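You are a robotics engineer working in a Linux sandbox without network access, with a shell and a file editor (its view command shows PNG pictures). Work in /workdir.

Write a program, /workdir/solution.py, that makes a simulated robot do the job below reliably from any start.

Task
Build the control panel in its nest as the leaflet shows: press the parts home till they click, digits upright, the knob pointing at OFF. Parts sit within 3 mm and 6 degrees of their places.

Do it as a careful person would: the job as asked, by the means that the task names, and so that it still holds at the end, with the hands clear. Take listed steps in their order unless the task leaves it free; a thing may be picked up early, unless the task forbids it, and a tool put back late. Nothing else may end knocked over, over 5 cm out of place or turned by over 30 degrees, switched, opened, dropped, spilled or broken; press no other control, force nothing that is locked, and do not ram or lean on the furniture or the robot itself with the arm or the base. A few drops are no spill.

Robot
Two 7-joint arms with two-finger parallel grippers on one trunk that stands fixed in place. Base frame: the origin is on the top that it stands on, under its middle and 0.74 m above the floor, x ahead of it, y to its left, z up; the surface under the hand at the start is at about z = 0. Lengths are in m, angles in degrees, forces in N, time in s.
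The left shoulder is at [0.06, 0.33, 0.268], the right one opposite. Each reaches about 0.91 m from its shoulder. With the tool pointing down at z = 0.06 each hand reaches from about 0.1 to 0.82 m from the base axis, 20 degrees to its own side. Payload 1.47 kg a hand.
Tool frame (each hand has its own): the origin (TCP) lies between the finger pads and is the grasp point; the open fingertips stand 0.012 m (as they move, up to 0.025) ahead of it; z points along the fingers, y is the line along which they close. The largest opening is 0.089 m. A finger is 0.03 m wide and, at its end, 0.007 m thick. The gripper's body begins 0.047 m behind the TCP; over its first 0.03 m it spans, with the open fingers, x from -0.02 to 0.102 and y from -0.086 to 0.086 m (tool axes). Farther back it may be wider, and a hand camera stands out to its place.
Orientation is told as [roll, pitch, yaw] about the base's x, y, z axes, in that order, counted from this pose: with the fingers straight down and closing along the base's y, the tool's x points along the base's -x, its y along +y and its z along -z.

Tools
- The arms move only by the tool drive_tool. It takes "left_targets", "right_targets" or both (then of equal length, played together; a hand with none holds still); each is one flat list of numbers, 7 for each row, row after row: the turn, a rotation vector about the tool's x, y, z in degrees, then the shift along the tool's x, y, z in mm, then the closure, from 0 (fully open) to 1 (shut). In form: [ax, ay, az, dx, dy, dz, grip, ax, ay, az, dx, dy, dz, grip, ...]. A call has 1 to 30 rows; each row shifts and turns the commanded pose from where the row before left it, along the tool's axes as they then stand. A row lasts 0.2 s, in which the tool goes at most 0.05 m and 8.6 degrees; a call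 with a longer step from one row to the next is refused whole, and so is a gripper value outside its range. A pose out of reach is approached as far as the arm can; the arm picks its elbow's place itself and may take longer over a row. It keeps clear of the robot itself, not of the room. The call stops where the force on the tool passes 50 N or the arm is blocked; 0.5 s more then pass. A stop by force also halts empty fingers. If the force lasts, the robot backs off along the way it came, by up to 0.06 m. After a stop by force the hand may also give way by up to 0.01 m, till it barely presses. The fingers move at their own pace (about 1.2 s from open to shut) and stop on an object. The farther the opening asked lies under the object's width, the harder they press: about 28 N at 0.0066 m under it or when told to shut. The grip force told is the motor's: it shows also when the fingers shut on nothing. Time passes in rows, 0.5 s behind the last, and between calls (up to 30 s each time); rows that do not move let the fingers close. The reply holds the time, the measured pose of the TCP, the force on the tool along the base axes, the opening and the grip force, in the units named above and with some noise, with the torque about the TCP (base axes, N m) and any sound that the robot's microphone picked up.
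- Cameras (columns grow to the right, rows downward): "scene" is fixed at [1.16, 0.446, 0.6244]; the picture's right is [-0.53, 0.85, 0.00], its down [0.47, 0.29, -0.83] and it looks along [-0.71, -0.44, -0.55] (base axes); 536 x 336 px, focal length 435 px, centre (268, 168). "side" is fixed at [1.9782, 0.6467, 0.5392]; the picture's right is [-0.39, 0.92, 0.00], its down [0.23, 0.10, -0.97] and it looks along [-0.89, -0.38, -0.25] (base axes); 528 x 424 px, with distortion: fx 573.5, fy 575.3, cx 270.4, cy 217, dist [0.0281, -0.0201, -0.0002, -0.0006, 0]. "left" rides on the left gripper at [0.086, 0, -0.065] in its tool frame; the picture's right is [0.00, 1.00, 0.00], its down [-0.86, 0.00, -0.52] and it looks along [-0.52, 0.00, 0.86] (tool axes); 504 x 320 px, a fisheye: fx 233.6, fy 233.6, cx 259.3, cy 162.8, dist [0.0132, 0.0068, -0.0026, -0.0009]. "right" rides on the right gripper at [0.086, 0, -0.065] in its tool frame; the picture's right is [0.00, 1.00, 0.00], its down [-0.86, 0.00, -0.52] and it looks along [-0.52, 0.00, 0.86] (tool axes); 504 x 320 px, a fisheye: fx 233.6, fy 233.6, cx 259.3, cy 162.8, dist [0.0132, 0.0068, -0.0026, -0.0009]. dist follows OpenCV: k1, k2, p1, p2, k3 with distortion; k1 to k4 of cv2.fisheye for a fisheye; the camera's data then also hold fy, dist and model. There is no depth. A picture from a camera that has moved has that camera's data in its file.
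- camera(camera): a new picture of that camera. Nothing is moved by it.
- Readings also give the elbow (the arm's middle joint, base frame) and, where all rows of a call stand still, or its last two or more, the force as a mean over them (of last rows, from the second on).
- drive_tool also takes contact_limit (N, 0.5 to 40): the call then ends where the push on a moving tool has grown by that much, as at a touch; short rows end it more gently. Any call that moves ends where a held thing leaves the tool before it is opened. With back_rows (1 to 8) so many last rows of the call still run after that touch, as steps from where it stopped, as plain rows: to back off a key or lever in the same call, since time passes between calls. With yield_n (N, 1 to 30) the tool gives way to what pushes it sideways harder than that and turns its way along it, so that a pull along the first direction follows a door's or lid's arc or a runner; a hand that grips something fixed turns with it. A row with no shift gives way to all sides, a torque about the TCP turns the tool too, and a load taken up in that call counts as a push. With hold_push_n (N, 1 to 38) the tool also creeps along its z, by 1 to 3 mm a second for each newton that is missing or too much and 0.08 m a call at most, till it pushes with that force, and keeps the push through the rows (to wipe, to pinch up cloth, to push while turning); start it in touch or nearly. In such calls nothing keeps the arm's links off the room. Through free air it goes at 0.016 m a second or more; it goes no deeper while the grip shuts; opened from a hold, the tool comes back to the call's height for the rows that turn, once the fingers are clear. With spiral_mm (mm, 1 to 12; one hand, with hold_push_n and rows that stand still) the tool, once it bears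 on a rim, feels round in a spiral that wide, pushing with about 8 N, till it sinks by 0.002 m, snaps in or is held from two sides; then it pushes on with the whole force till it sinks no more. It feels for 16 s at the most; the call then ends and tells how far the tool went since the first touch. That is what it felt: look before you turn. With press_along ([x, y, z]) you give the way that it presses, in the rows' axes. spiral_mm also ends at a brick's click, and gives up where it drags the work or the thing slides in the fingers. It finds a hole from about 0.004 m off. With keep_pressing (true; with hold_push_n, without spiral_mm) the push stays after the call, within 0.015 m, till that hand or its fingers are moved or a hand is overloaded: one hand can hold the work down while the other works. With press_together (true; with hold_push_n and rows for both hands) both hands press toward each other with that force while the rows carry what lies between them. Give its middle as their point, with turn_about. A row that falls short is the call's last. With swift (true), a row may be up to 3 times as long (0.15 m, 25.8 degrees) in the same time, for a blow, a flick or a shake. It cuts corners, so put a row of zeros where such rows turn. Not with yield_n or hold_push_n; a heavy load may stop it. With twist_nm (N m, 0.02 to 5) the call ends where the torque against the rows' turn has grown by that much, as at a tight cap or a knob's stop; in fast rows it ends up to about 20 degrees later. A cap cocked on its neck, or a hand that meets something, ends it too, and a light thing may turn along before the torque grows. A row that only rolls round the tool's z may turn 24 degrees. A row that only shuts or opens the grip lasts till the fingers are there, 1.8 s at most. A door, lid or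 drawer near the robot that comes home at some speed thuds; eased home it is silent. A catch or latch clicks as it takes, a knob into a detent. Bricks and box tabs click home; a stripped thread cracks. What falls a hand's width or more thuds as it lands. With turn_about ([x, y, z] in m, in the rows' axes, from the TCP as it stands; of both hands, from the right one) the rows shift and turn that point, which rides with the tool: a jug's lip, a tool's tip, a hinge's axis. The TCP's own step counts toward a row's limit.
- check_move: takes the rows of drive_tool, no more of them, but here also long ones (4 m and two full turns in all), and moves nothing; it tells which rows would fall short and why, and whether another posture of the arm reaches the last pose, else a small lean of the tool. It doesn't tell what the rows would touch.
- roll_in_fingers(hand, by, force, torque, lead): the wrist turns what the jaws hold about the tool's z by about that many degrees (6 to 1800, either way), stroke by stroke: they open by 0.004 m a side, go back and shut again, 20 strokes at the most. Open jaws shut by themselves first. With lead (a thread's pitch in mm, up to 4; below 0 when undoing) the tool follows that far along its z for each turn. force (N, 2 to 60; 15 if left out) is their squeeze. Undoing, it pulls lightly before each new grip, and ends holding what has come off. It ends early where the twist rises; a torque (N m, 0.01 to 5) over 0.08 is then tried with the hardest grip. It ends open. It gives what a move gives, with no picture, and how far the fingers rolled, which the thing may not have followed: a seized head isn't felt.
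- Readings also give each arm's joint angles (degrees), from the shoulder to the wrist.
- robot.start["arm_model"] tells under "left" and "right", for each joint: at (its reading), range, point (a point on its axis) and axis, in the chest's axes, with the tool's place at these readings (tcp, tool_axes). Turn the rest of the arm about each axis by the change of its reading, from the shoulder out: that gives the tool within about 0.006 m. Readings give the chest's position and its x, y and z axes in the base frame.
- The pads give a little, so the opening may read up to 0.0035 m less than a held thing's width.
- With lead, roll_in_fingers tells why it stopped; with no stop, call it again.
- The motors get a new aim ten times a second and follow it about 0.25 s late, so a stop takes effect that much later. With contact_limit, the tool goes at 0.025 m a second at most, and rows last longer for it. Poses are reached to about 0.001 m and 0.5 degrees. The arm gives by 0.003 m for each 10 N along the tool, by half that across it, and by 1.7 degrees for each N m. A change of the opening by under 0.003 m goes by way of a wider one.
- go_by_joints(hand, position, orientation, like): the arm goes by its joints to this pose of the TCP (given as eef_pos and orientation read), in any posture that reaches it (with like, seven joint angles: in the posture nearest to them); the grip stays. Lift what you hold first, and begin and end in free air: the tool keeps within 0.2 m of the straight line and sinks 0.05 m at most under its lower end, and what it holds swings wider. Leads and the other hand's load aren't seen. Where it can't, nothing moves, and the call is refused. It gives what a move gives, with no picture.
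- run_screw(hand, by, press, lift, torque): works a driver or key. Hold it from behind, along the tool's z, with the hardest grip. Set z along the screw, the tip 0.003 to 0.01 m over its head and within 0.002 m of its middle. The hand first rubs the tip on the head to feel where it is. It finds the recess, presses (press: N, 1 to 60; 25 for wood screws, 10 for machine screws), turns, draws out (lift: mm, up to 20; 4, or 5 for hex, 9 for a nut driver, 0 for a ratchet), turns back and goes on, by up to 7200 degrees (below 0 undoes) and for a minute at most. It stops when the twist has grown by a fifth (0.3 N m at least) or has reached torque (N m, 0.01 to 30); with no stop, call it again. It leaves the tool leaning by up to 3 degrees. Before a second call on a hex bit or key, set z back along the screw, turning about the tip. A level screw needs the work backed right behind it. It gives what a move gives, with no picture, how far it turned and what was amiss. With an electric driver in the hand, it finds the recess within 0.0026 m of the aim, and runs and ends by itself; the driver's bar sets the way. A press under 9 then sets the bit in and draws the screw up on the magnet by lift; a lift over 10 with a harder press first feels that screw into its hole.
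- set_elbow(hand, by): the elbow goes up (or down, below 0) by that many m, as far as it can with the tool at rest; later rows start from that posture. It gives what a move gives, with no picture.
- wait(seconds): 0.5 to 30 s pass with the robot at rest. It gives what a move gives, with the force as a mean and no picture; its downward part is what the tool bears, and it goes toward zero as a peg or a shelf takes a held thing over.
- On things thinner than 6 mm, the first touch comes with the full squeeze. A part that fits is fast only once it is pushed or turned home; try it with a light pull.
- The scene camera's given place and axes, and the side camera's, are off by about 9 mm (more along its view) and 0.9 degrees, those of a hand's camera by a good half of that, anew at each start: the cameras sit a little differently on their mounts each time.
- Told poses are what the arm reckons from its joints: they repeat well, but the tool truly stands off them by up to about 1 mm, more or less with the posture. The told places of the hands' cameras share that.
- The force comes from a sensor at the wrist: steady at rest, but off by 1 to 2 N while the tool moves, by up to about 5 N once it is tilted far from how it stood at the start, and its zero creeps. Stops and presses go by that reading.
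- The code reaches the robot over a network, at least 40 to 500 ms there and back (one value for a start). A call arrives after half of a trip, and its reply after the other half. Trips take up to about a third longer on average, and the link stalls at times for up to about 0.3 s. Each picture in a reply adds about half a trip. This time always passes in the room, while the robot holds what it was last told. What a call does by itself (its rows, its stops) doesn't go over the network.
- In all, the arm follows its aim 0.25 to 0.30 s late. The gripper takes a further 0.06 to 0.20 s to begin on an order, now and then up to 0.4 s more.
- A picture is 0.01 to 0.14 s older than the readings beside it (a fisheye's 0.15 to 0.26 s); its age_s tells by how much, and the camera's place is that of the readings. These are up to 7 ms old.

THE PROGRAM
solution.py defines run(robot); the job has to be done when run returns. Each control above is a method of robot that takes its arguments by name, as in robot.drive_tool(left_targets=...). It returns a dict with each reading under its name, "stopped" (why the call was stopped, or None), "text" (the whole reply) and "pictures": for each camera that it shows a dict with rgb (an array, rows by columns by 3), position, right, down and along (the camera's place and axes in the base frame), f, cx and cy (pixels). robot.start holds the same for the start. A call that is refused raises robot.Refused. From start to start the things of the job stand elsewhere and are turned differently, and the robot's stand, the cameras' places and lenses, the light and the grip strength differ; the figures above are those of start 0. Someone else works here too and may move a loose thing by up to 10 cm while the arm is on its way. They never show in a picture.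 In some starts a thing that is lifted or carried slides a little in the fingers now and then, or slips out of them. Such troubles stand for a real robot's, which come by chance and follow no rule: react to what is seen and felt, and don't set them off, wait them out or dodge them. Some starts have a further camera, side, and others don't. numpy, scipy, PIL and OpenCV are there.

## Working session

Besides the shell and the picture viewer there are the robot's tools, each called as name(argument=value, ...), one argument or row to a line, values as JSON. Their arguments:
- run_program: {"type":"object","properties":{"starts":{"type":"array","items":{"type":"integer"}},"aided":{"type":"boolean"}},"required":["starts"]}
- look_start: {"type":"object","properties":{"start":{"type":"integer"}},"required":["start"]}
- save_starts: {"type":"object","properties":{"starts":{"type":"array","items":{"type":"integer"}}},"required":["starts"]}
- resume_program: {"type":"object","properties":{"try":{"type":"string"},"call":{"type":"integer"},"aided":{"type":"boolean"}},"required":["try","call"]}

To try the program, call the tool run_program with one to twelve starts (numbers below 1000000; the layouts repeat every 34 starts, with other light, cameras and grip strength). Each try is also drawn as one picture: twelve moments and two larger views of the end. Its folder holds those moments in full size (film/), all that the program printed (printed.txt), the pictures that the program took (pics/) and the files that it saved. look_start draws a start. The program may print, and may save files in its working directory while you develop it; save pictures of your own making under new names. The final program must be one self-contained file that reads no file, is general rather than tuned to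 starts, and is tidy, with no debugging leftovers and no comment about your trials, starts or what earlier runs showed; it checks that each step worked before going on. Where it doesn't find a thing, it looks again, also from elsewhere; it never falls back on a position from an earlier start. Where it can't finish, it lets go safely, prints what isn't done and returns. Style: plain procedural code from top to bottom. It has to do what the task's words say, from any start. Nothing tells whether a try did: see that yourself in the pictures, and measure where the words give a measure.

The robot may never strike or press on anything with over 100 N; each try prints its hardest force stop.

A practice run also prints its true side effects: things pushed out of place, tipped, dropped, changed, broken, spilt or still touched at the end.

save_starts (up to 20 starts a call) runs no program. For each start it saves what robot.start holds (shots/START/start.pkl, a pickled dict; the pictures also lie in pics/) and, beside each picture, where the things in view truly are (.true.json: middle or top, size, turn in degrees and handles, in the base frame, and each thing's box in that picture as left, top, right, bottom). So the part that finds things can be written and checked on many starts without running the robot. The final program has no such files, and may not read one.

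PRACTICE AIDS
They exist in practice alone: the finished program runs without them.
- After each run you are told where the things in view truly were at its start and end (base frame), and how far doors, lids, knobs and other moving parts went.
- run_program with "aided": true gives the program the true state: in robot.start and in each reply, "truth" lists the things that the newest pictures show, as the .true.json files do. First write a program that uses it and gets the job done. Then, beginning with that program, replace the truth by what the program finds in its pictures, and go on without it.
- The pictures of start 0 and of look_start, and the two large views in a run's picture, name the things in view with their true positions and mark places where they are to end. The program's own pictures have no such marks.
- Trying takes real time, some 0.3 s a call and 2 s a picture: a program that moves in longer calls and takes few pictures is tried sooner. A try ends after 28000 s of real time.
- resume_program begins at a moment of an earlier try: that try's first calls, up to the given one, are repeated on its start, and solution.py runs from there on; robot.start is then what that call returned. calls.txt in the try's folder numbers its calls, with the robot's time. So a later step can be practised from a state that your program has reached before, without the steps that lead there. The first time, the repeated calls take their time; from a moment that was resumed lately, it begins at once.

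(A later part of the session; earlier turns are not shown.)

View /workdir/runs/043_start114/film.png

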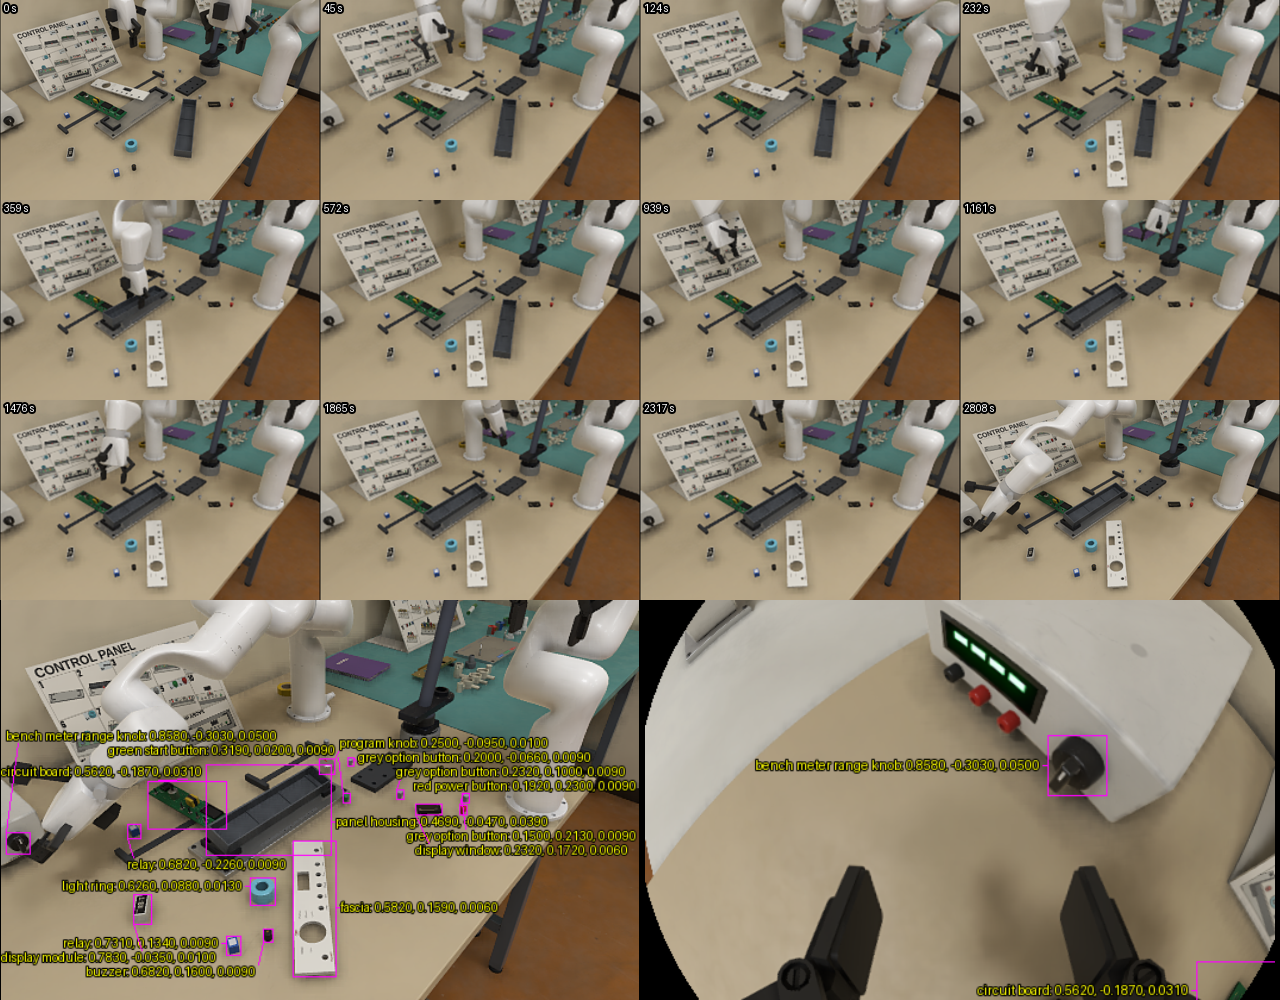

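```bash
cd /workdir; sed -n '130,142p;156,162p;304,314p' runs/043_start114/trace.txt | cut -c1-260; cat src/50_finding.py; cat src/xbase.py
```

```text
194 drive r {'hold_push_n': 12, 'spiral_mm': 3} [473.5 -47.7  56.2] [-1.0, -0.4, 0.2] w 58.1 F [-0.3, -0.1, 1.6] [  34   21    1  121   -2   39 -144] stopped in row 7 (right hand): it sank and bears again, or is held from two sides; the commanded pose is now t
195 drive r {'hold_push_n': 20, 'spiral_mm': 3} [472.8 -48.5  55. ] [-1.6, -0.3, -0.5] w 58.5 F [2.3, -8.6, 6.0] [  31   21    4  121   -4   39 -141]  ['the right tool went since the first touch: [-0.0009, -0.0008, -0.0011]']
196 drive r {} [469.  -44.6 117.5] [-1.0, -0.3, -0.7] w 58.5 F [-0.3, 0.2, -1.4] [  30   14    5  119   -3   48 -142]  
197 go_by r {} [469.1 -49.4 110.8] [0.1, 0.0, -0.1] w 58.5 F [0.0, 0.4, -1.3] [  34   14    0  120    0   46 -146]  
200 drive r {} [469.5 -51.3  73.8] [-0.2, 0.3, 0.4] w 58.5 F [-0.1, 0.2, -1.2] [  34   18    0  122    0   41 -146]  
201 drive r {} [468.4 -49.3  75. ] [-0.2, 1.0, -0.1] w 58.5 F [-0.4, 0.2, -1.1] [  34   18    0  121    0   42 -146]  
202 drive r {} [469.1 -50.7  74.7] [0.1, 0.6, 0.4] w 58.5 F [-0.2, 0.4, -1.1] [  34   18    1  122    0   41 -146]  
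203 drive r {'contact_limit': 5} [470.2 -50.3  59.6] [0.3, 1.0, 0.3] w 58.1 F [1.2, 0.2, 0.2] [  33   20    1  122    1   39 -147] stopped in row 8 (right hand): the force on the tool changed by as much as was asked; the commanded pose now lies on the row's li
204 drive r {'contact_limit': 5} [469.9 -50.6  59.4] [0.0, 0.6, 0.1] w 58.1 F [1.3, -0.1, 0.2] [  33   20    1  122    0   39 -146] stopped in row 3 (right hand): the force on the tool changed by as much as was asked; the commanded pose now lies on the row's l
205 drive r {'hold_push_n': 12, 'spiral_mm': 5} [474.9 -44.4  54. ] [-0.1, -0.6, 2.0] w 58.5 F [1.8, 2.0, 1.6] [  31   21    3  121   -3   38 -145]  ['the right tool went since the first touch: [0.0045, 0.0065, -0.0049]']
206 drive r {'hold_push_n': 20, 'spiral_mm': 5} [479.2 -54.1  53.2] [-0.3, -0.8, -1.3] w 58.1 F [-0.1, -3.8, 9.6] [  29   21    5  121   -4   37 -142]  ['the right tool went since the first touch: [0.0046, -0.0096, -0.0009]']
207 drive r {} [478.1 -53.4 114.2] [-0.1, -0.4, -2.0] w 58.1 F [0.1, 0.3, -1.4] [  28   14    6  119   -2   46 -143]  
208 go_by r {} [464.7  58.2 108.9] [0.0, 0.3, -75.2] w 58.1 F [-0.2, 0.1, -1.2] [ 41  25   3 105  -1  51 -60]  
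228 drive l {} [423.9 171.5  98.1] [0.0, 0.0, 32.4] w 73.7 F [-0.3, 0.3, 0.2] [  23   -2    1  142    0   39 -124]  
231 drive l {} [425.3 171.7  61.2] [-0.1, 0.0, 31.9] w 73.7 F [-0.3, 0.2, 0.1] [  23    4    1  144    0   32 -125]  
232 drive l {} [426.3 172.7  61.1] [-0.1, 0.0, 31.9] w 73.7 F [-0.2, 0.2, 0.2] [  23    4    1  144    0   32 -125]  
233 drive l {} [426.3 172.7  61.1] [-0.1, 0.0, 32.4] w 73.7 F [-0.3, 0.0, 0.0] [  23    4    1  144    0   32 -124]  
234 drive l {'contact_limit': 5} [425.6 172.1  33.9] [0.0, 0.0, 31.9] w 73.7 F [-0.6, 0.2, 0.1] [  22    9    1  144    0   27 -125]  
235 drive l {} [425.5 172.2  34.1] [0.0, 0.0, 31.9] w 58.1 F [-0.7, 0.6, 0.2] [  22    9    1  144    0   27 -125]  
236 drive l {} [425.2 171.8  99.3] [0.0, 0.0, 31.9] w 58.1 F [-0.6, 0.2, -1.2] [  22   -1    1  142    0   39 -125]  
435 go_by r {} [ 173.2 -236.4  306.4] [38.0, -13.7, 169.1] w 74.1 F [0.2, 0.1, 0.3] [ 48 -32   4 135  -7 116  55]  
436 go_by r {} [ 161.6 -202.9  276.1] [32.4, -10.9, -179.1] w 74.1 F [0.6, -0.1, 0.2] [ 59 -34   3 140  -6 107  56]  
437 go_by r {} [ 137.7 -169.7  248.9] [26.7, -8.1, -167.8] w 74.1 F [0.3, 0.0, -0.1] [ 73 -36   0 144  -6  99  59]  
438 go_by r {} [ 102.2 -142.   223.7] [21.1, -6.3, -156.9] w 74.1 F [0.3, -0.1, 0.1] [ 86 -38  -2 149  -6  90  62]  
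439 go_by r {} [  55.8 -122.2  200.8] [15.0, -4.7, -146.0] w 74.1 F [0.3, 0.0, -0.1] [103 -40  -7 153  -7  82  66]  
440 go_by r {} [   1.  -117.8  179.9] [9.0, -3.8, -135.6] w 74.1 F [0.0, 0.1, 0.0] [114 -41  -7 158  -6  73  67]  
441 go_by r {} [ -11.7 -112.8  161.6] [10.5, 11.1, -152.3] w 74.1 F [0.2, 0.0, 0.0] [116 -37   2 160 -10  68  96]  
442 go_by r {} [ -34.2 -109.4  146. ] [-0.2, 23.2, -170.0] w 74.1 F [0.3, -0.3, -0.1] [122 -33   9 161 -17  64 128]  
445 go_by r {} [  17.5 -117.   140.3] [17.7, 16.9, -137.7] w 74.1 F [0.0, 0.0, 0.2] [110 -36  11 164 -15  66  86]  
446 go_by r {} [  62.2 -134.8  134.3] [25.3, 0.5, -110.7] w 74.1 F [-0.2, -0.2, -0.1] [104 -38   7 166 -16  69  48]  
447 go_by r {} [  87.8 -125.7  140.9] [19.9, 2.0, -132.8] w 74.1 F [0.3, 0.4, 0.2] [ 92 -38   5 164 -12  68  55]  
# ------------------------------------------------------------------ finding things

CELL = 3.0
LIKELY, SURE = 1.4, 2.35
DECKS = {"nest": 12, "tray": 12.5, "housing": 3, "board": 3, "fascia": 12}
BENCH = np.moveaxis(np.mgrid[-120:1050:CELL, -720:720:CELL], 0, -1)
IN_REACH = norm(np.abs(BENCH) - SHOULDER["left"][:2], axis=-1) < 950


def cell_at(points):
    return tuple(np.clip(np.int32((points[..., :2] - BENCH[0, 0]) / CELL + 0.5), 0, np.array(BENCH.shape[:2]) - 1).T)


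def near_nest(length, width):
    """The cells that are no farther than this from the nest's middle, along and across it."""
    return np.all(np.abs(local(known("nest").pose, np.dstack([BENCH, 0 * BENCH[..., 0]]))) < (length, width, 99), -1)


def map_of(views, floor):
    """The colours that the views show just above a floor round the nest, the steep and near views counting most."""
    points = np.dstack([BENCH, np.full(BENCH.shape[:2], floor + 14)])
    near = near_nest(585, 430) & IN_REACH if known("nest") else np.s_[:]
    points, colours, total, weights = points[near], np.zeros(BENCH.shape[:2] + (len(COLOURS),), np.float32), 0, 1e-3
    for view in views:
        away = eye_of(view)[:3, 3] - points
        clear = in_sight(view, points - 12 * away / away[..., 2:], job.things)
        weight = (clear * (300 * away[..., 2] / (away ** 2).sum(-1)) ** 2)[..., None]
        x, y = np.moveaxis(np.rint(project(view, points) * (weight > 0)).astype(int), -1, 0)
        total, weights = total + weight * view.colours[y, x], weights + weight
    colours[near] = total / weights
    return colours


def cells_under(thing):
    under = np.zeros(BENCH.shape[:2], np.uint8)
    for solid in thing.kind.solids:
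        rim = carry(thing.pose, edges_of([solid], max(solid[2].max() / 30, 2))[0])
        if rim[:, 2].min() < 45:
            cv2.fillConvexPoly(under, cv2.convexHull(np.int32(np.rint((rim[:, 1::-1] - BENCH[0, 0, ::-1]) / CELL))), 1)
    return under > 0


def deck_heights():
    """For each cell the height at which a fallen part would come to lie."""
    return np.max([cells_under(thing) * (thing.pose[2, 3] + DECKS[thing.name]) for thing in job.things if thing.name in DECKS], 0)


def spots_of(kind, colours, count):
    """Merits and rough poses of the patches on a map that have a kind's colours and size, the best first."""
    shade = colours[..., [np.bincount(kind.colours).argmax()] if kind.large else np.unique(kind.colours)].sum(-1)
    span = np.arange(-(kind.size[0] // (2 * CELL)) - 8, kind.size[0] // (2 * CELL) + 9) * CELL
    points = np.dstack(np.meshgrid(span, span, [0], indexing="ij"))
    prisms = [(is_round, centre * (1, 1, 0), half + (0, 0, 99)) for is_round, centre, half in kind.solids]
    yaws, merits = range(0, 180, 4 if kind.large else 30), []
    for yaw in yaws:
        gap = gap_to(prisms, local(turn("z", yaw), points) + kind.middle)
        inside, rim = gap < 0, (gap > 4) & (gap < 14)
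        merits.append(cv2.filter2D(shade, -1, inside / inside.sum() - (0.6 if kind.large else 1.5) * rim / rim.sum()))
    merit, spots = np.max(merits, 0), []
    while len(spots) < count and merit.max() > 0.2:
        cell = np.unravel_index(merit.argmax(), merit.shape)
        spots.append((merit[cell], shift(*BENCH[cell]) @ turn("z", yaws[np.argmax([each[cell] for each in merits])])))
        merit[norm(BENCH - BENCH[cell], axis=-1) < max(kind.size[0] / 3, 14)] = 0
    return spots


def best_views(thing):
    """The views that show the most of a thing from the nearest."""
    skin = carry(thing.pose, thing.kind.skin)
    merits = np.array([in_sight(view, skin, all_but(thing)) @ norm(skin - eye_of(view)[:3, 3], axis=1) ** -2.0
                       for view in job.views])
    return [job.views[index] for index in np.argsort(-merits)[:6 if thing.kind.large else 4] if merits[index]]


def annealed(merit, poses, spread, rounds):
    """Looks round the given poses, in ever smaller random steps, for the one of most merit."""
    best, spread = np.array(poses), np.r_[spread[:3], np.radians(spread[3:])]
    for scale in np.geomspace(1, 0.15, rounds):
        tried = np.vstack([best, nudged(np.resize(best, (90, 4, 4)), dice.normal(size=(90, 6)) * spread * scale)])
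        best = tried[np.argsort(-merit(tried))[:6]]
    return best[0]


def rate(thing):
    """Notes how well a thing agrees with its views. The merit of a small one adds its edges' crispness and its shading."""
    thing.score = thing.merit = agreement(thing.kind, thing.pose[None], thing.views, job.things)[0]
    if not thing.kind.large:
        crispness = np.hstack([0] + [edge_errors(view, thing.kind, thing.pose, job.things, 2)[3] for view in thing.views])
        thing.shading = resemblance(thing.kind, thing.pose[None], [patch_of(view, thing) for view in thing.views])[0]
        thing.merit += crispness.mean() + thing.shading
    return thing


def made_out(name, poses, spread):
    """The thing that fits the views best near the given poses. It takes a clearly better fit to make it lie askew."""
    kind, slack = KINDS[name], FREE if spread[2] else FLAT
    thing = thing_at(name, poses[len(poses) // 2])
    thing.views = best_views(thing)
    rough = annealed(lambda tried: agreement(kind, tried, thing.views, job.things), poses, spread, 7 if spread[2] else 4)
    thing.pose = fitted(kind, rough, thing.views, job.things, slack)
    rate(thing)
    if slack is FREE:
        thing.merit -= 0.02 if name in PERCHED else 0.06
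    return thing


def guesses_at(name, spot):
    """What a thing would be if it lay at a spot, in each way that it can lie.

    Once the work has begun, a large part may have come to lie on the table or on top of the housing.
    """
    kind, rests = KINDS[name], rests_of(KINDS[name])
    if not kind.large:
        return [made_out(name, [spot @ turn("z", yaw) @ rest for yaw in range(0, 360, 15)], (4, 4, 0, 0, 0, 12))
                for rest in rests]
    level, askew, handled = (3, 3, 0, 0, 0, 1.5), (4, 4, 4, 5, 5, 1.5), job.built and name in PARTS
    ways = [(spot, rests, askew if handled or name in PERCHED else level)]
    if handled:
        ways += [(shift(*spot[:2, 3], z) @ turn("z", yaw_of(spot)), [shift(y=y) for y in range(-20, 21, 5)], spread)
                 for z, spread in ((0, level), (38, askew))]
    return [made_out(name, [place @ turn("z", yaw) @ shift(x) @ rest for x in range(-30, 31, 3) for rest in rests], spread)
            for yaw in range(0, kind.period, 180) for place, rests, spread in ways]


def mark_on(part, pose):
    """Where the mark on a part's top lies in the part's frame, were it in this pose, and how plainly it shows."""
    points = part.kind.size * dice.uniform((-0.5, -0.5, 1), (0.5, 0.5, 1), (3000, 3))
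    points = points[gap_to(part.kind.solids, points - (0, 0, 5)) < -2.5]
    weights, plainness = np.full(len(points), 1e-9), 0
    for view in part.views:
        facing = max(unit(eye_of(view)[:3, 3] - middle_of(part)) @ pose[:3, 2] - 0.15, 0)
        seen = in_sight(view, carry(pose, points), all_but(part))
        strength = sample(view.rgb, project(view, carry(pose, points))) @ TINTS[part.name]
        glow = seen * np.maximum(strength - (0 if part.name == "relay" else np.median(strength)), 0)
        weights += facing * glow ** 2
        plainness += facing * seen.mean() * min(glow.max() / 12 - 1, 1)
    return weights @ points / weights.sum(), plainness


def settle_pose(part):
    """Works out from its outline, shading and mark in the close views how a small part lies. Tells how much upright leads."""
    kind, foot, found = part.kind, shift(*middle_of(part)[:2], lowest_of(part)), []
    patches = [patch_of(view, part) for view in part.views]
    for rest in rests_of(kind):
        for yaws in np.split(np.arange(0, 360, 10), 4 if 45 < tilt_of(rest) < 135 else 1):
            found.append(annealed(lambda tried: resemblance(kind, tried @ rest, patches),
                                  [foot @ turn("z", yaw) for yaw in yaws], (2.5, 2.5, 0, 0, 0, 15), 5) @ rest)
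            found.append(fitted(kind, found[-1], part.views, job.things, reaches=(1.5, 1.5)))
    merits = 2 * resemblance(kind, np.array(found), patches) + agreement(kind, np.array(found), part.views, job.things)
    merits[:2] += 0.05
    if part.name in TINTS:
        merits += [0.4 * min(mark_on(part, pose)[1], 0.2) for pose in found]
    given, merit, part.pose = part.pose, rate(part).merit, found[merits.argmax()]
    if given[:3, 2] @ part.pose[:3, 2] > 0.99 and merit > rate(part).merit:
        part.pose = given
    rate(part)
    return merits[:2].max() - merits[2:].max()


def missing(name):
    return (PARTS + ["nest", "tray", "rack", "rack"]).count(name) - sum(thing.name == name for thing in job.things)


def known(name):
    return next((thing for thing in job.things if thing.name == name), None)


def doubts_about(guess):
    """It speaks against a guess if only one view shows it, and each time that the part was not found there."""
    return (len(guess.views) < 2) + sum(norm(middle_of(guess) - place) < 15 for place in job.absent[guess.name])


def detect(names, least=LIKELY, on_decks=False):
    """Adds and returns the missing things of these names that the views show on the table, or on the large things.

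    A guess counts for more where the table was bare before.
    """
    names, count = [name for name in names if missing(name)], len(job.things)
    if not names:
        return []
    floor = deck_heights() if on_decks else np.zeros(BENCH.shape[:2])
    large, colours, guesses = KINDS[names[0]].large, map_of(job.views, floor), []
    for thing in job.things:
        if not (on_decks and thing.name in DECKS):
            colours[cells_under(thing)] = 0.5 * (large and (thing.name in PERCHED or names[0] in PERCHED))
    for name in names:
        for merit, spot in spots_of(KINDS[name], colours, missing(name) + 3 + len(job.absent[name])):
            cell = cell_at(spot[:3, 3])
            for guess in guesses_at(name, shift(z=floor[cell] + 10 * (name in PERCHED)) @ spot):
                prior = 0.05 * (tilt_of(guess.pose) < 1) + 0.4 * job.bare[cell] - 0.5 * doubts_about(guess)
                guess.merit += 0.7 + merit / 2 if large else merit + prior
                guesses.append(guess)
    for guess in sorted(guesses, key=lambda guess: -guess.merit - (guess.name in GAUDY)):
        others = [thing for thing in job.things
                  if not large or thing.name == "leaflet" or guess.name == "rack" and thing.name not in PERCHED]
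        if guess.merit > least and missing(guess.name) and room_round(guess, others) > -2.5:
            job.things.append(guess)
    return job.things[count:]


import pickle,time,os,traceback
np.set_printoptions(suppress=True,linewidth=200,precision=2)
PICS=[]; SPENT={}
def wrapped(d,p=360.): return (d+p/2)%p-p/2
def pp(T): return f"{T[:3,3].round(1)} yaw {yaw_of(T):.1f} tilt {tilt_of(T):.1f}"
def dd(a,b): d=difference(a,b); return np.r_[d[:3],np.degrees(d[3:])].round(1)
HITCHES=[]; MAXH=16; LOGF=[]
NAMES={'panel housing':'housing','circuit board':'board','light ring':'ring','relay':'relay','display module':'display','buzzer':'buzzer','fascia':'fascia','red power button':'red button','grey option button':'grey button','green start button':'green button','display window':'window','program knob':'knob'}
def err(part,pose):
    m=carry(pose,part.kind.middle); T=[t for t in job.robot.truth or [] if NAMES.get(t['name'])==part.name]
    if not T: return ''
    t=min(T,key=lambda t:norm(1000*np.array(t['centre'])-m))
    return f"| true {(1000*np.array(t['centre'])-m).round(1)} tilt {t['tilt']}/{tilt_of(pose):.0f}"+(f" yaw {wrapped(t['yaw']-yaw_of(pose),180):.0f}" if part.kind.period else '')
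def stock(): return ' '.join(f"{t.name[:5]}{middle_of(t)[:2].round().astype(int)}{tilt_of(t.pose):.0f}:{getattr(t,'merit',t.score):.2f}" for t in loose(PARTS+['rack','tray']))+' missing '+str([n for n in set(PARTS) if missing(n)])
def LOG(*a):
    if not LOGF: LOGF.append(open('log.txt','w'))
    if a[0]=='HITCH': HITCHES.append(str(a[1]))
    print(f"{job.robot.n}/{len(PICS)}",' '.join(str(x) for x in a).replace('   ',' ').replace('  ',' ').replace('[ ','['),flush=True,file=LOGF[0])
    if len(HITCHES)>MAXH: raise SystemError('too many')
def state(): return pickle.dumps(dict(mount=job.mount,offset=job.offset,things=[{k:v for k,v in vars(t).items() if k not in('kind','views')} for t in job.things],held={h:t and t.name for h,t in job.held.items()}))
_look=look
def look(c):
    v=_look(c); p=dict(v.lens); p['tag']=''; p['cam']=c; p['truth']=job.robot.truth; p['state']=state(); p['n']=job.robot.n
    p['S']={k:x for k,x in job.read.items() if k!='pictures'}; v.index=len(PICS)
    PICS.append(0)
    with open('pics.pkl','ab') as f: pickle.dump([p],f)
    return v
class Spy:
    def __init__(s,r): s.r=r; s.truth=None; s.n=0; s.start=r.start; s.Refused=r.Refused; s.log=open('trace.txt','w')
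    def call(s,n,k):
        try: return getattr(s.r,n)(**k)
        except s.Refused as e: print(s.n,'REFUSED',n,e,np.round(k.get('like',0)),file=s.log,flush=True); raise
    def __getattr__(s,n):
        def f(**k):
            s.n+=1; t0=wall(); x=s.call(n,k); T=SPENT.setdefault(n,[0,0]); T[0]+=1; T[1]+=wall()-t0
            if 'pop' in x['text']: _print('POP',s.n)
            if 'leant' in x['text']: _print('LEANT',s.n,[l for l in x['text'].split('\n') if 'leant' in l])
            if n=='go_by_joints' and (o:=norm(balls_of(k['hand'],np.array(x[k['hand']+'_joint angles']))-balls_of(k['hand'],np.array(k['like'])),axis=-1).max())>25: _print(s.n,'OFF',round(o),np.round(k['like']),file=s.log)
            if n=='camera': s.truth=x.get('truth')
            else:
                h=k.get('hand') or ('left' if 'left_targets' in k else 'right')
                if n!='wait': print(s.n,n[:5],h[0],{a:b for a,b in k.items() if np.isscalar(b) and a!='hand'},np.round(1000*np.array(x[h+'_eef_pos']),1),x[h+'_orientation'],'w',round(1000*x[h+'_width'],1),'F',x[h+'_wrist_force'],np.round(x[h+'_joint angles']).astype(int),x['stopped'] or '',[l for l in x['text'].split('\n') if not l.startswith(('left','right','time','chest','stopped'))] or '',file=s.log,flush=True)
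            return x
        return f
def dump():
    pickle.dump({k:(v if k!='pictures' else {h:v[h] for h in SIDE}) for k,v in job.robot.start.items()},open('start.pkl','wb'))
_run=run
_print=print
def print(*a,**k):
    if not str(a[0]).startswith('Trying'): _print(*a,**k)
def run(robot):
    job.robot=robot; dump()
    try: _run(Spy(robot))
    except Exception as e: traceback.print_exc(file=open('error.txt','w')); print('ERROR',repr(e)[:100])
    print('MB',__import__('resource').getrusage(0).ru_maxrss//1024,'seated',sum(t.seated for t in job.things),'hitches',len(HITCHES),'cpu',round(time.process_time()))
```

```bash
cd /workdir; cat src/75_grips.py src/37_room.py src/20_parts.py; cat tmp/lib.py
```

```text
# ------------------------------------------------------------------ planning how to hold a part

HOVER = 65.0
# How a part is held while it is put in: the tool's turn (0 closes along y), the fingertips' place, the width there.
FITTING_GRIPS = {
    "housing": (0, (0, 0, 12), 58), "board": (90, (-17.5, 6, 8), 22), "buzzer": (90, (0, -4, 9), 14),
    "relay": (90, (0, -4, 12), 16), "display": (90, (0, -4, 11), 44), "ring": (90, (0, 0, 15), 42),
    "fascia": (0, (0, 0, 7), 58), "grey button": (0, (0, 0, 11), 14), "green button": (0, (0, 0, 11), 15),
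    "red button": (0, (0, 0, 11), 14), "window": (90, (0, 2, 5.5), 50), "knob": (0, (0, 0, 8), 35)}
HANDLES = {"board": box(-17.5, 8, 22, 20, 3, 20.5)}
PAD = np.array(list(product(range(-15, 16), [0], range(-15, 1))))


def grip_at(tips, width, cost, **more):
    """A grip is the tool's pose in the part's frame."""
    return SimpleNamespace(tool=tips @ shift(z=-finger_tip(width)), width=width, cost=cost, **more)


def bite_of(kind, tips, width):
    """How far inside their rims the pads touch a part."""
    touch = np.all([gap_to(kind.solids, carry(tips, PAD + (0, y, 0))) < 0.05 for y in (-width / 2, width / 2)], 0)
    return (np.minimum(15 - np.abs(PAD[:, 0]), -PAD[:, 2]) * touch).max()


@lru_cache
def fitting_grips(name):
    """The grips for putting a part in: either way round, and a little to the side."""
    yaw, place, width = FITTING_GRIPS[name]
    grips = []
    for aside, more in product((0, -1, 1, -2, 2), range(0, 360, 30 if name == "knob" else 180)):
        tips = pose_of(place) @ turn("z", yaw + more) @ shift(aside * (12 if width == 58 else 4.5)) @ DOWN
        if bite_of(KINDS[name], tips, width) >= 4:
            grips.append(grip_at(tips, width, abs(aside)))
    return grips


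def moving_grips(part):
    """Grips for laying a part elsewhere, each with the pose it is laid in.

    A part on its side is stood up. An upturned one is turned so far that it comes to lie on its side.
    """
    kind, axis, tipped = part.kind, np.abs(part.pose[2, :3]).argmax(), round(tilt_of(part.pose) / 90)
    _, centre, half = HANDLES.get(part.name, (False, kind.middle, kind.size / 2))
    up, side = np.eye(3)[axis] * np.sign(part.pose[2, axis]), np.eye(3)[axis - 1]
    foot = pose_of(centre - half[axis] * up, np.c_[np.cross(side, up), side, up])
    spins = [foot @ turn("z", spin) @ inv(foot) for spin in range(0, 90, 15 if kind.solids[0][0] and axis == 2 else 90)]
    grips = []
    offsets = range(-60, 61, 20) if half[0] > 100 else range(-12, 13, 2) if tipped else (-10, -8, -4, 0, 4, 8, 10)
    for yaw, tilt, offset, height in product(range(0, 360, 90), range(-60, 61, 15), offsets, (1.3, 3, 6, 10)):
        width, length = 2 * half[[axis - 1 - yaw // 90 % 2, axis - 2 + yaw // 90 % 2]]
        leaning = turn("yz", (tilt, yaw))
        rise = height + 15 * abs(leaning[2, 0]) - offset * leaning[2, 0]
        tips = foot @ shift(z=rise) @ leaning @ shift(offset) @ DOWN
        if width > 70 or (bite := bite_of(kind, tips, width)) < 3 + bool(tipped):
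            continue
        most_tilt = 76 + np.degrees(np.arctan(kind.size[2] / length)) if tipped == 2 else 1
        for flip in (0, 90, -90, 75, -75, 60, -60)[:(1, 3, 7)[tipped]]:
            laid = turn("y", tilt + flip) @ DOWN @ inv(tips)
            under = lowest_of(thing_at(part.name, laid))
            drop = max(under + 1 + 15 * abs(np.sin(np.radians(tilt + flip))), 0) * bool(flip)
            if abs(tilt + flip) > 60 or flip and (tilt_of(laid) > most_tilt or drop >= (2 if abs(flip) == 90 else 9)):
                continue
            laid = shift(*-carry(laid, kind.middle)[:2], drop - under) @ laid
            cost = (abs(tilt) / 15 + abs(offset) / 8 + 20 / bite + 5 * (bite < 4) + 2 / height + drop / 2
                    + 30 * (tipped and not flip))
            if lowest_of(gripper_at(laid @ grip_at(tips, width, cost).tool, width)) > 0.8:
                grips += [grip_at(spin @ tips, width, cost, laid=laid @ inv(spin)) for spin in spins]
    return grips


def access(hand, part, pose, grip):
    """How a hand comes at a part in this pose with this grip and what that costs, or None if it can't."""
    tool, others = pose @ grip.tool, all_but(part) + [IDLE_ARM[hand], KEEP_OUT]
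    headroom = gap_to(KEEP_OUT.kind.solids, tool[:3, 3]) > 50
    way = unit(headroom * (UP - tool[2, 1] * tool[:3, 1]) - 0.5 * tool[:3, 2])
    path = [shift(*distance * way) @ tool for distance in (0, 10, 28, HOVER)]
    failures = sum(1 + (failed[:3, 0] @ tool[:3, 0] > 0.9) for failed in job.failed[hand]
                   if norm(difference(tool, failed)[:3]) < 15 and failed[:3, 2] @ tool[:3, 2] > 0.98)
    if failures > 3 or not len(low := postures(hand, tool)[:6]) or lowest_of(gripper_at(tool, grip.width)) < 0.8:
        return None
    tight = min(room_round(gripper_at(step, grip.width), others, 8) for step in path[:2])
    if tight < 0.8 or not len(high := postures(hand, path[-1])):
        return None
    high = high[np.abs(high - low[:, None]).max(2).argmin(1)]
    rooms = np.minimum(arm_room(hand, low), arm_room(hand, high))
    costs = np.maximum(awkwardness(low), awkwardness(high)) / 2 + np.maximum(25 - rooms, 0) / 5
    costs[(rooms < 5) | (np.abs(high - low).max(1) > 40)] = np.inf
    if costs.min() == np.inf:
        return None
    room, opening = 0.6, None
    others += [thing_at(part.name, pose)] * int(part.kind.large)
    for play in (8, 5, 3, 1.5):
        if room < play:
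            gap = min(room_round(gripper_at(step, grip.width + 2 * play), others, min(play, tight)) for step in path)
            if gap > room * 4 / 3:
                room, opening = gap, grip.width + 2 * play
    if not opening:
        return None
    return SimpleNamespace(hand=hand, grip=grip, pose=pose, way=way, opening=opening, joints=high[costs.argmin()],
                           cost=costs.min() + 6 / room - 0.75 + 4 * failures)


def cheapest_first(part, options):
    """Yields the accesses for options (cost, hand, pose, grip) by their whole cost, working out as few as it can."""
    queue = sorted((option[0], index, None) for index, option in enumerate(options))
    while queue:
        cost, index, found = heappop(queue)
        _, hand, pose, grip = options[index]
        if found:
            yield found
        elif found := access(hand, part, pose, grip):
            heappush(queue, (cost + found.cost, index, found))


def plan_to_fit(part, seat):
    """The accesses for taking a part and for putting it straight into its seat, or None."""
    puts = [access(hand, part, seat, grip) for hand in SIDE for grip in fitting_grips(part.name) if not is_tipped(part.pose)]
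    options = [(put.cost + put.grip.cost, put.hand, part.pose @ turn("z", spin), put.grip)
               for put in puts if put for spin in range(0, 360, part.kind.period or 15)]
    take = next(cheapest_first(part, options), None)
    return take and (take, access(take.hand, part, seat, take.grip))


def free_spots(part, hand):
    """Costs and poses of bare places near a part and in easy reach, for a small part of both hands."""
    taken = np.any([cells_under(thing) for thing in all_but(part)] + [~job.bare, BENCH[..., 0] < 60], 0)
    room = CELL * cv2.distanceTransform(np.uint8(~taken), cv2.DIST_L2, 5) - part.kind.size[1] / 2
    away = norm(BENCH - part.pose[:2, 3], axis=-1)
    effort = away / 300 + 8 * (away < 40) * (not part.kind.large)
    for each in [hand] if part.kind.large else SIDE:
        effort += np.maximum(np.abs(norm(BENCH - SHOULDER[each][:2], axis=-1) - 460) - 130, 0) / 25
    spots, span = [], int(part.kind.size[0] / 2 / CELL)
    for yaw in range(0, 180, 15 if part.kind.large else 30):
        end = np.int32((span - part.kind.size[1] / 3 / CELL) * turn("z", yaw)[1::-1, 0])
        line = cv2.line(np.zeros((2 * span + 1,) * 2, np.uint8), span - end, span + end, 1)
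        cost = effort + 100 / np.clip(cv2.erode(room, line), 1, 100)
        for _ in range(8 if part.kind.large else 12):
            cell = np.unravel_index(cost.argmin(), cost.shape)
            spots += [(cost[cell] + dice.uniform(), shift(*BENCH[cell]) @ turn("z", yaw + more)) for more in (0, 180)]
            cost[norm(BENCH - BENCH[cell], axis=-1) < 50] = np.inf
    return spots


def heading_of(pose):
    """Where a part's x axis points or, if it is tipped, its foot."""
    return yaw_of(pose @ turn("y", 90 * is_tipped(pose)))


def unhandiness(part, pose):
    """What it costs if not both hands could take a part from this pose to put it in or, if tipped, to stand it up."""
    grip = fitting_grips(part.name)[0]
    if is_tipped(pose):
        leaning = shift(*carry(pose, part.kind.middle)[:2], 15) @ turn("zyz", (180, -60, heading_of(pose))) @ DOWN
        grip = grip_at(inv(pose) @ leaning, grip.width, 0)
    return (25, 4, 0)[sum(access(hand, part, pose, grip) is not None for hand in SIDE)]


def plan_to_move(part):
    """The accesses for taking a part and for laying it on a free spot, or None."""
    spots = {hand: free_spots(part, hand) for hand in SIDE}
    options = [(grip.cost, hand, part.pose, grip) for grip in moving_grips(part) for hand in SIDE]
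    for take in islice(cheapest_first(part, options), 12):
        laid = turn("z", -heading_of(take.grip.laid)) @ take.grip.laid
        puts = [(cost + unhandiness(part, spot @ laid), take.hand, spot @ laid, take.grip)
                for cost, spot in spots[take.hand] if room_round(thing_at(part.name, spot @ laid), all_but(part)) > 8]
        if put := next(cheapest_first(part, puts), None):
            return take, put
    return None


# ------------------------------------------------------------------ room to move

# Balls that wrap the right arm: link, centre in that link's frame, radius. The left arm is its mirror image.
BALLS = np.array([
    (1, 0, 75, 0, 54), (1, 0, 72, 60, 48), (1, 0, 45, 125, 50), (1, 0, 10, 180, 48), (1, 0, 0, 235, 46),
    (2, 25, 0, -25, 54), (3, 0, 0, 0, 56), (3, 0, -65, 0, 52), (3, -35, -62, 45, 44), (3, -62, -40, 105, 44),
    (3, -77, -8, 165, 42), (4, 0, -5, -120, 42), (4, 0, -40, -65, 42), (4, 0, -48, 0, 44), (5, 0, 15, 0, 44),
    (5, -76, 0, 0, 48), (5, -76, 0, 55, 46), (6, 0, 0, 15, 50)])
KINDS["column"] = kind_of(360, other=[drum(0, 0, 128, 0, 12), drum(0, 0, 104, 12, 325), box(-70, 0, 64, 56, 0, 60)])
KINDS["pole foot"] = kind_of(360, other=[drum(0, 0, 102, 0, 42), drum(0, 0, 78, 42, 86), box(-16, 0, 192, 48, 86, 108)])
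KINDS["pole"] = kind_of(0, other=[drum(0, 0, 40, 0, 700)])
STAND = [("column", shift(60, 330)), ("column", shift(60, -330)), ("pole foot", shift()),
         ("pole", shift(-5, 0, 108) @ turn("y", -13))]
KINDS["wall and meter"] = kind_of(360, other=[box(0, 555, 2400, 100, 0, 900), box(-440, 370, 220, 290, 0, 110)])
PARKED = {hand: postures(hand, shift(280, 330 * side, 430) @ turn("z", 180) @ DOWN)[0] for hand, side in SIDE.items()}
IDLE_ARM = {hand: thing_at("arm", np.eye(4), kind_of(360, other=[
    box(-50, -290 * side, 350, 200, 200, 560), box(90, -350 * side, 620, 220, 400, 740)])) for hand, side in SIDE.items()}
# The robot keeps its hands this far from its own columns.
KEEP_OUT = thing_at("column", np.eye(4), kind_of(360, other=[
    drum(60, y, *sizes) for y in (-330, 330) for sizes in ((144, 26, 325), (158, 42, 100))]))
AMPLE = 20.0


def gap_between(a, b, gap=AMPLE):
    """The gap between two things, as far as it is less than the given one."""
    into = inv(b.pose) @ a.pose
    pairs = (a.kind, b.kind, into), (b.kind, a.kind, inv(into))
    if all((np.abs(carry(pose, one.middle) - other.middle) < (np.abs(pose[:3, :3]) @ one.size + other.size) / 2 + gap).all()
           for one, other, pose in pairs):
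        for one, other, pose in pairs:
            points = carry(pose, np.vstack([one.edges[0], one.solids[0][1]]))
            points = points[(np.abs(points - other.middle) < other.size / 2 + gap).all(1)]
            gap = gap_to(other.solids, points).min(initial=gap)
    return gap


def lowest_of(thing):
    return carry(thing.pose, thing.kind.edges[0])[:, 2].min()


def room_round(thing, others, gap=AMPLE):
    for other in others:
        gap = gap_between(thing, other, gap)
    return gap


def all_but(*things):
    return [other for other in job.things if not any(other is thing for thing in things)]


def balls_of(hand, joints):
    links = link_poses(hand, joints)[:, BALLS[:, 0]]
    return np.einsum("kbij,bj->kbi", links[..., :3, :3], BALLS[:, 1:4] * (1, -SIDE[hand], 1)) + links[..., :3, 3]


def arm_room(hand, joints):
    """For each row of joint angles the least gap between the arm and the table, the things and its own upper part."""
    balls, radii = balls_of(hand, joints), BALLS[:, 4]
    gaps = balls[..., 2].copy()
    for thing in job.things + [IDLE_ARM[hand]]:
        first = 4 if thing.name == "column" else 0
        if thing is not job.held[hand]:
            gaps[:, first:] = np.minimum(gaps[:, first:], gap_to(thing.kind.solids, local(thing.pose, balls[:, first:])))
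    tools = inv(link_poses(hand, joints)[:, -1])
    own = gap_to(gripper_kind(88).solids[6:], np.einsum("kij,kbj->kbi", tools[:, :3, :3], balls) + tools[:, None, :3, 3])
    gaps[:, :13] = np.minimum(gaps[:, :13], own[:, :13])
    folded = norm(balls[:, :4, None] - balls[:, None, 12:], axis=-1) - radii[:4, None] - radii[12:]
    return np.minimum((gaps - radii).min(1), folded.min((1, 2)))


# ------------------------------------------------------------------ the things on the bench
# A thing's frame has its origin under its middle. Seen from the panel's front, x is to the right.

# Means and spreads of the logarithms of green, red / green and blue / green, counted from the table's.
COLOURS = {
    "table": ((-0.1, 0.01, -0.02), (0.3, 0.035, 0.055)),
    "pale": ((0.15, -0.07, 0.16), (0.3, 0.05, 0.07)),
    "dark": ((-0.95, -0.06, 0.13), (0.35, 0.09, 0.16)),
    "green": ((-0.4, -0.6, -0.2), (0.5, 0.25, 0.15)),
    "cyan": ((0.0, -0.45, 0.24), (0.4, 0.13, 0.08)),
    "blue": ((-0.7, -0.25, 0.56), (0.5, 0.16, 0.18)),
    "red": ((-0.7, 0.8, 0.05), (0.6, 0.27, 0.2)),
}


def kind_of(period, **paint):
    """A kind of thing from its solids, grouped by colour. Flat solids are marks on the others.

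    The period is the turn after which it looks the same, 0 for a round thing.
    """
    shapes = [shape for group in paint.values() for shape in group]
    solids = [shape for shape in shapes if shape[2][2]]
    corners = np.array([centre + sign * half for _, centre, half in solids for sign in (-1, 1)])
    size, middle = np.ptp(corners, axis=0), (corners.min(0) + corners.max(0)) / 2
    skin, outward = skin_of(solids, middle, size)
    colours = np.full(len(skin), -1)
    for colour, group in paint.items():
        colours[gap_to(group, skin) < 0.1] = list(COLOURS).index(colour) if colour in COLOURS else -1
    return SimpleNamespace(solids=solids, marks=[shape for shape in shapes if not shape[2][2]],
                           size=size, middle=middle, period=period, large=size[0] > 100,
                           edges=edges_of(shapes, max(size.max() / 120, 3.0 if size[0] > 100 else 1.5)),
                           skin=skin[colours >= 0], outward=outward[colours >= 0], colours=colours[colours >= 0])


def thing_at(name, pose, kind=None):
    return SimpleNamespace(name=name, pose=pose, kind=kind or KINDS[name], views=[], seated=False)


def middle_of(thing):
    return carry(thing.pose, thing.kind.middle)


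def button(diameter):
    return [drum(0, 0, diameter, 7, 18), drum(0, 0, 8.6, 0, 7)]


BUTTON_XS = (-24, 2, 28, 54, 80, 118, -120)
KINDS = {
    "nest": kind_of(360, pale=[box(0, -5, 349, 113, 0, 12)],
                    dark=[box(x, 0, 8.4, 59.2, 12, 21.2) for x in (-149.8, 149.8)]
                    + [box(x, y, 38.2, 7.9, 12, 21.2) for x in (-134.9, 134.9) for y in (-33.55, 33.55)]
                    + [drum(x, y, 10, 12.4, 12.4) for x in (-166, 166) for y in (43, -53)]),
    "leaflet": kind_of(360, pale=[box(0, 150, 450, 310, -5, 5)]),
    "tray": kind_of(180, dark=[box(0, 0, 150, 70, 0, 12.5)]),
    "rack": kind_of(180, dark=[box(x, 0, 12, 68, 0, 15) for x in (-97, 97)] + [box(0, 0, 182, 16, 0, 3)]),
    "housing": kind_of(180, dark=[box(0, y, 290, 3, 0, 30) for y in (-27.5, 27.5)]
                       + [box(x, 0, 3, 52, 0, 30) for x in (-143.5, 143.5)] + [box(0, 0, 284, 52, 0, 3)]),
    "board": kind_of(360, green=[box(0, 0, 283, 51, 0, 3)],
                     dark=[box(-118, 11, 20.8, 23, 3, 8.5), box(120, 11, 20.8, 23, 3, 8.5),
                           drum(88, 11, 19, 3, 8.5), box(40, 11, 49, 25, 3, 8.5)],
                     other=[box(-17.5, 8, 22, 20, 3, 20.5), drum(-72, 0, 20, 3, 21), drum(-72, 0, 6, 21, 41)]
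                     + [drum(x, -16, 4, 7, 21.3) for x in BUTTON_XS]),
    "fascia": kind_of(360, pale=[box(0, 0, 290, 58, 6, 12)],
                      other=[drum(-72, 0, 42.6, 12, 12), box(40, 11, 44.6, 20.6, 12, 12)]
                      + [drum(x, -16, 9.3, 12, 12) for x in BUTTON_XS]),
    "buzzer": kind_of(0, dark=[drum(0, 0, 14, 0, 17)], other=[drum(0, 0, 4, 17, 17)]),
    "relay": kind_of(180, blue=[box(0, 0, 16, 18, 0, 17)], other=[box(0, 0, 11.5, 12.5, 17, 17)]),
    "display": kind_of(360, pale=[box(0, 0, 44, 20, 0, 20)], dark=[box(0, 0, 41, 17, 20, 20)]),
    "ring": kind_of(0, cyan=[drum(0, 0, 42, 0, 26)], other=[drum(0, 0, 21, 26, 26)]),
    "grey button": kind_of(0, pale=button(14)),
    "green button": kind_of(0, green=button(15)),
    "red button": kind_of(0, red=button(14)),
    "window": kind_of(180, dark=[box(0, 0, 50, 26, 4, 11)], other=[box(0, 0, 44, 20, 0, 4), box(0, 0, 42.7, 19, 11, 11)]),
    "knob": kind_of(360, pale=[drum(0, 0, 35, 0, 20)], other=[box(0, 10.5, 2.5, 13, 20, 20)]),
}

# Where the parts belong in the nest's frame, in the order of the leaflet.
SEATS = [(name, shift(x, y, z)) for name, x, y, z in (
    ("housing", 0, 0, 12), ("board", 0, 0, 19.2),
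    ("buzzer", 88, 11, 24), ("relay", 120, 11, 24), ("relay", -118, 11, 24),
    ("display", 40, 11, 24), ("ring", -72, 0, 22.2), ("fascia", 0, 0, 36),
    *[("grey button", x, -16, 40.5) for x in BUTTON_XS[:5]],
    ("green button", 118, -16, 40.5), ("red button", -120, -16, 40.5),
    ("window", 40, 11, 44), ("knob", -72, 0, 49))]
PARTS = [name for name, _ in SEATS]
SMALL_PARTS = [name for name in dict.fromkeys(PARTS) if not KINDS[name].large]
LARGE_THINGS = ("board", "nest", "fascia", "housing", "tray")
PERCHED = ("board", "fascia")
# Weights of red, green and blue that bring out the mark on a part's top.
TINTS = {"buzzer": (1, 0, -1), "relay": (1, 0, -0.75), "display": (0.1, 0.1, 0.1), "knob": (1, -1, 0)}
SILENT = ("housing", "board", "ring")
GAUDY = ("relay", "ring", "green button", "red button")


def rests_of(kind):
    """The poses in which a thing can lie with its middle above the origin, upright first."""
    tips = [(0, 0), (90, 0), (180, 0)] + [(0, 90)] * (not kind.solids[0][0])
    return [shift(z=np.abs(turn("xy", tip)[2, :3]) @ kind.size / 2) @ turn("xy", tip) @ pose_of(-kind.middle)
            for tip in tips[:1 if kind.large else None]]


import sys,glob,pickle,time,os
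os.environ['OMP_NUM_THREADS']='1'; os.environ['OPENBLAS_NUM_THREADS']='1'
sys.path.insert(0,'/workdir/tmp')
for f in sorted(glob.glob('/workdir/src/[0-9]*.py')): exec(compile(open(f).read(),f,'exec'))
cv2.setNumThreads(1)
from show import mont
import truth as TR
np.set_printoptions(suppress=True,linewidth=200,precision=2)
NAMES={'panel housing':'housing','circuit board':'board','light ring':'ring','relay':'relay','display module':'display','buzzer':'buzzer','fascia':'fascia','red power button':'red button','grey option button':'grey button','green start button':'green button','display window':'window','program knob':'knob'}
def wrapped(d,p=360.): return (d+p/2)%p-p/2
def truethings(L):
    out=[]
    for t in L:
        n=NAMES.get(t['name'])
        if n: out.append(thing_at(n,pose_of(1000*np.array(t['centre']))@turn('z',t['yaw'])@pose_of(-KINDS[n].middle))); out[-1].tilt=t['tilt']
    return out
def reset(s):
    d=pickle.load(open(f'/workdir/shots/{s}/start.pkl','rb')) if isinstance(s,int) else s
    job.read=dict(d); job.things=[]; job.views=[]
    job.mount={h:inv(told_tool(h))@told_pose(d['pictures'][h]) for h in SIDE}; job.offset={h:np.zeros(3) for h in SIDE}
    job.table={h:table_tone(d['pictures'][h]) for h in SIDE}; job.held={h:None for h in SIDE}; job.failed={h:[] for h in SIDE}; job.closure=dict.fromkeys(SIDE,0.); job.absent={n:[] for n in KINDS}; job.bare=np.ones(BENCH.shape[:2],bool); job.built=[]; job.vanished={n:[] for n in KINDS}
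def views_of(d,idx=None):
    V=[]
    for i,p in enumerate(pickle.load(open(d+'/pics.pkl','rb'))):
        if idx is not None and i not in idx: continue
        job.read=p['S']; v=view_of(p['cam'],p,told_tool(p['cam']),1000*p['S'][p['cam']+'_width']); v.tag=p['tag']; V.append(v)
    return V
def draw(things,v,sc=3,crop=None,gamma=0.8):
    im=cv2.resize((255*(v.rgb/255)**gamma).astype('u1'),None,fx=sc,fy=sc,interpolation=cv2.INTER_CUBIC)
    for t in things:
        P=edge_errors(v,t.kind,t.pose,[o for o in things if o is not t],2)[0]
        for u in project(v,P):
            x,y=np.round((u+0.5)*sc-0.5).astype(int); im[y:y+1+(sc>2),x:x+1+(sc>2)]=(255,0,255)
    if crop: im=im[max(0,int(crop[1]*sc)):int(crop[3]*sc),max(0,int(crop[0]*sc)):int(crop[2]*sc)]
    return im
def pp(T): return f"{T[:3,3].round(1)} yaw {yaw_of(T):.1f} tilt {tilt_of(T):.1f}"
def dd(a,b): d=difference(a,b); return np.r_[d[:3],np.degrees(d[3:])].round(2)
def LOG(*a): print(*a)
def load_pics(d):
    out=[]
    with open(d+'/pics.pkl','rb') as f:
        while f.peek(1): out+=pickle.load(f)
    return out
def load_run(d):
    global PICS
    d=glob.glob(f'/workdir/runs/{d}*')[0] if not d.startswith('runs') else d
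    reset(pickle.load(open(d+'/start.pkl','rb'))); PICS=load_pics(d); job.absent={n:[] for n in KINDS}
def pic(i,state=True):
    p=PICS[i]; job.read=p['S']
    if state:
        S=pickle.loads(p['state']); job.mount=S['mount']; job.offset=S['offset']
        job.things=[SimpleNamespace(kind=KINDS[t['name']],views=[],**t) for t in S['things']]
    return view_of(p['cam'],p,told_tool(p['cam']),1000*p['S'][p['cam']+'_width'])
def sheet(idx,cols=3,sc=1,crop=None,model=True,out='tmp/a.jpg'):
    I=[]
    for i in idx:
        v=pic(i); im=np.ascontiguousarray(draw(job.things[4:] if model else [],v,sc,crop)); cv2.putText(im,str(i),(3,14),0,.5,(255,255,0),1); I.append(im)
    while len(I)%cols: I.append(0*I[0])
    cv2.imwrite(out,np.vstack([np.hstack(I[k:k+cols]) for k in range(0,len(I),cols)])[...,::-1],[1,92])
def why(hand,part,pose,grip):
    tool, others = pose @ grip.tool, all_but(part) + [IDLE_ARM[hand]]
    way = unit(UP - tool[2, 1] * tool[:3, 1] - 0.5 * tool[:3, 2])
    path = [shift(*distance * way) @ tool for distance in (0, 10, 28, HOVER)]
    low=postures(hand,tool)[:6]; high=postures(hand,path[-1])
    o=f"low {len(low)} high {len(high)} "
    o+=str([(t.name,round(g,1)) for t in others if (g:=min(gap_between(gripper_at(s,grip.width+3),t) for s in path))<1])
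    if len(low): o+=f" {low[0].round()} room {arm_room(hand,low).round()}"
    if len(high): o+=f" hi room {arm_room(hand,high[:3]).round()}"
    return o

def ortho(views,F,x0,x1,y0,y1,z,sc=1.5):
    x,y=np.meshgrid(np.arange(x0,x1,1/sc),np.arange(y1,y0,-1/sc)); P=carry(F,np.dstack([x,y,0*x+z])); S=0; W=1e-20
    for v in views:
        a=eye_of(v)[:3,3]-P; w=(in_sight(v,P)*(300*a[...,2]/(a**2).sum(-1))**12)[...,None]; S=S+w*sample(v.rgb,project(v,P)); W=W+w
    return np.uint8(np.clip(S/W,0,255))
```

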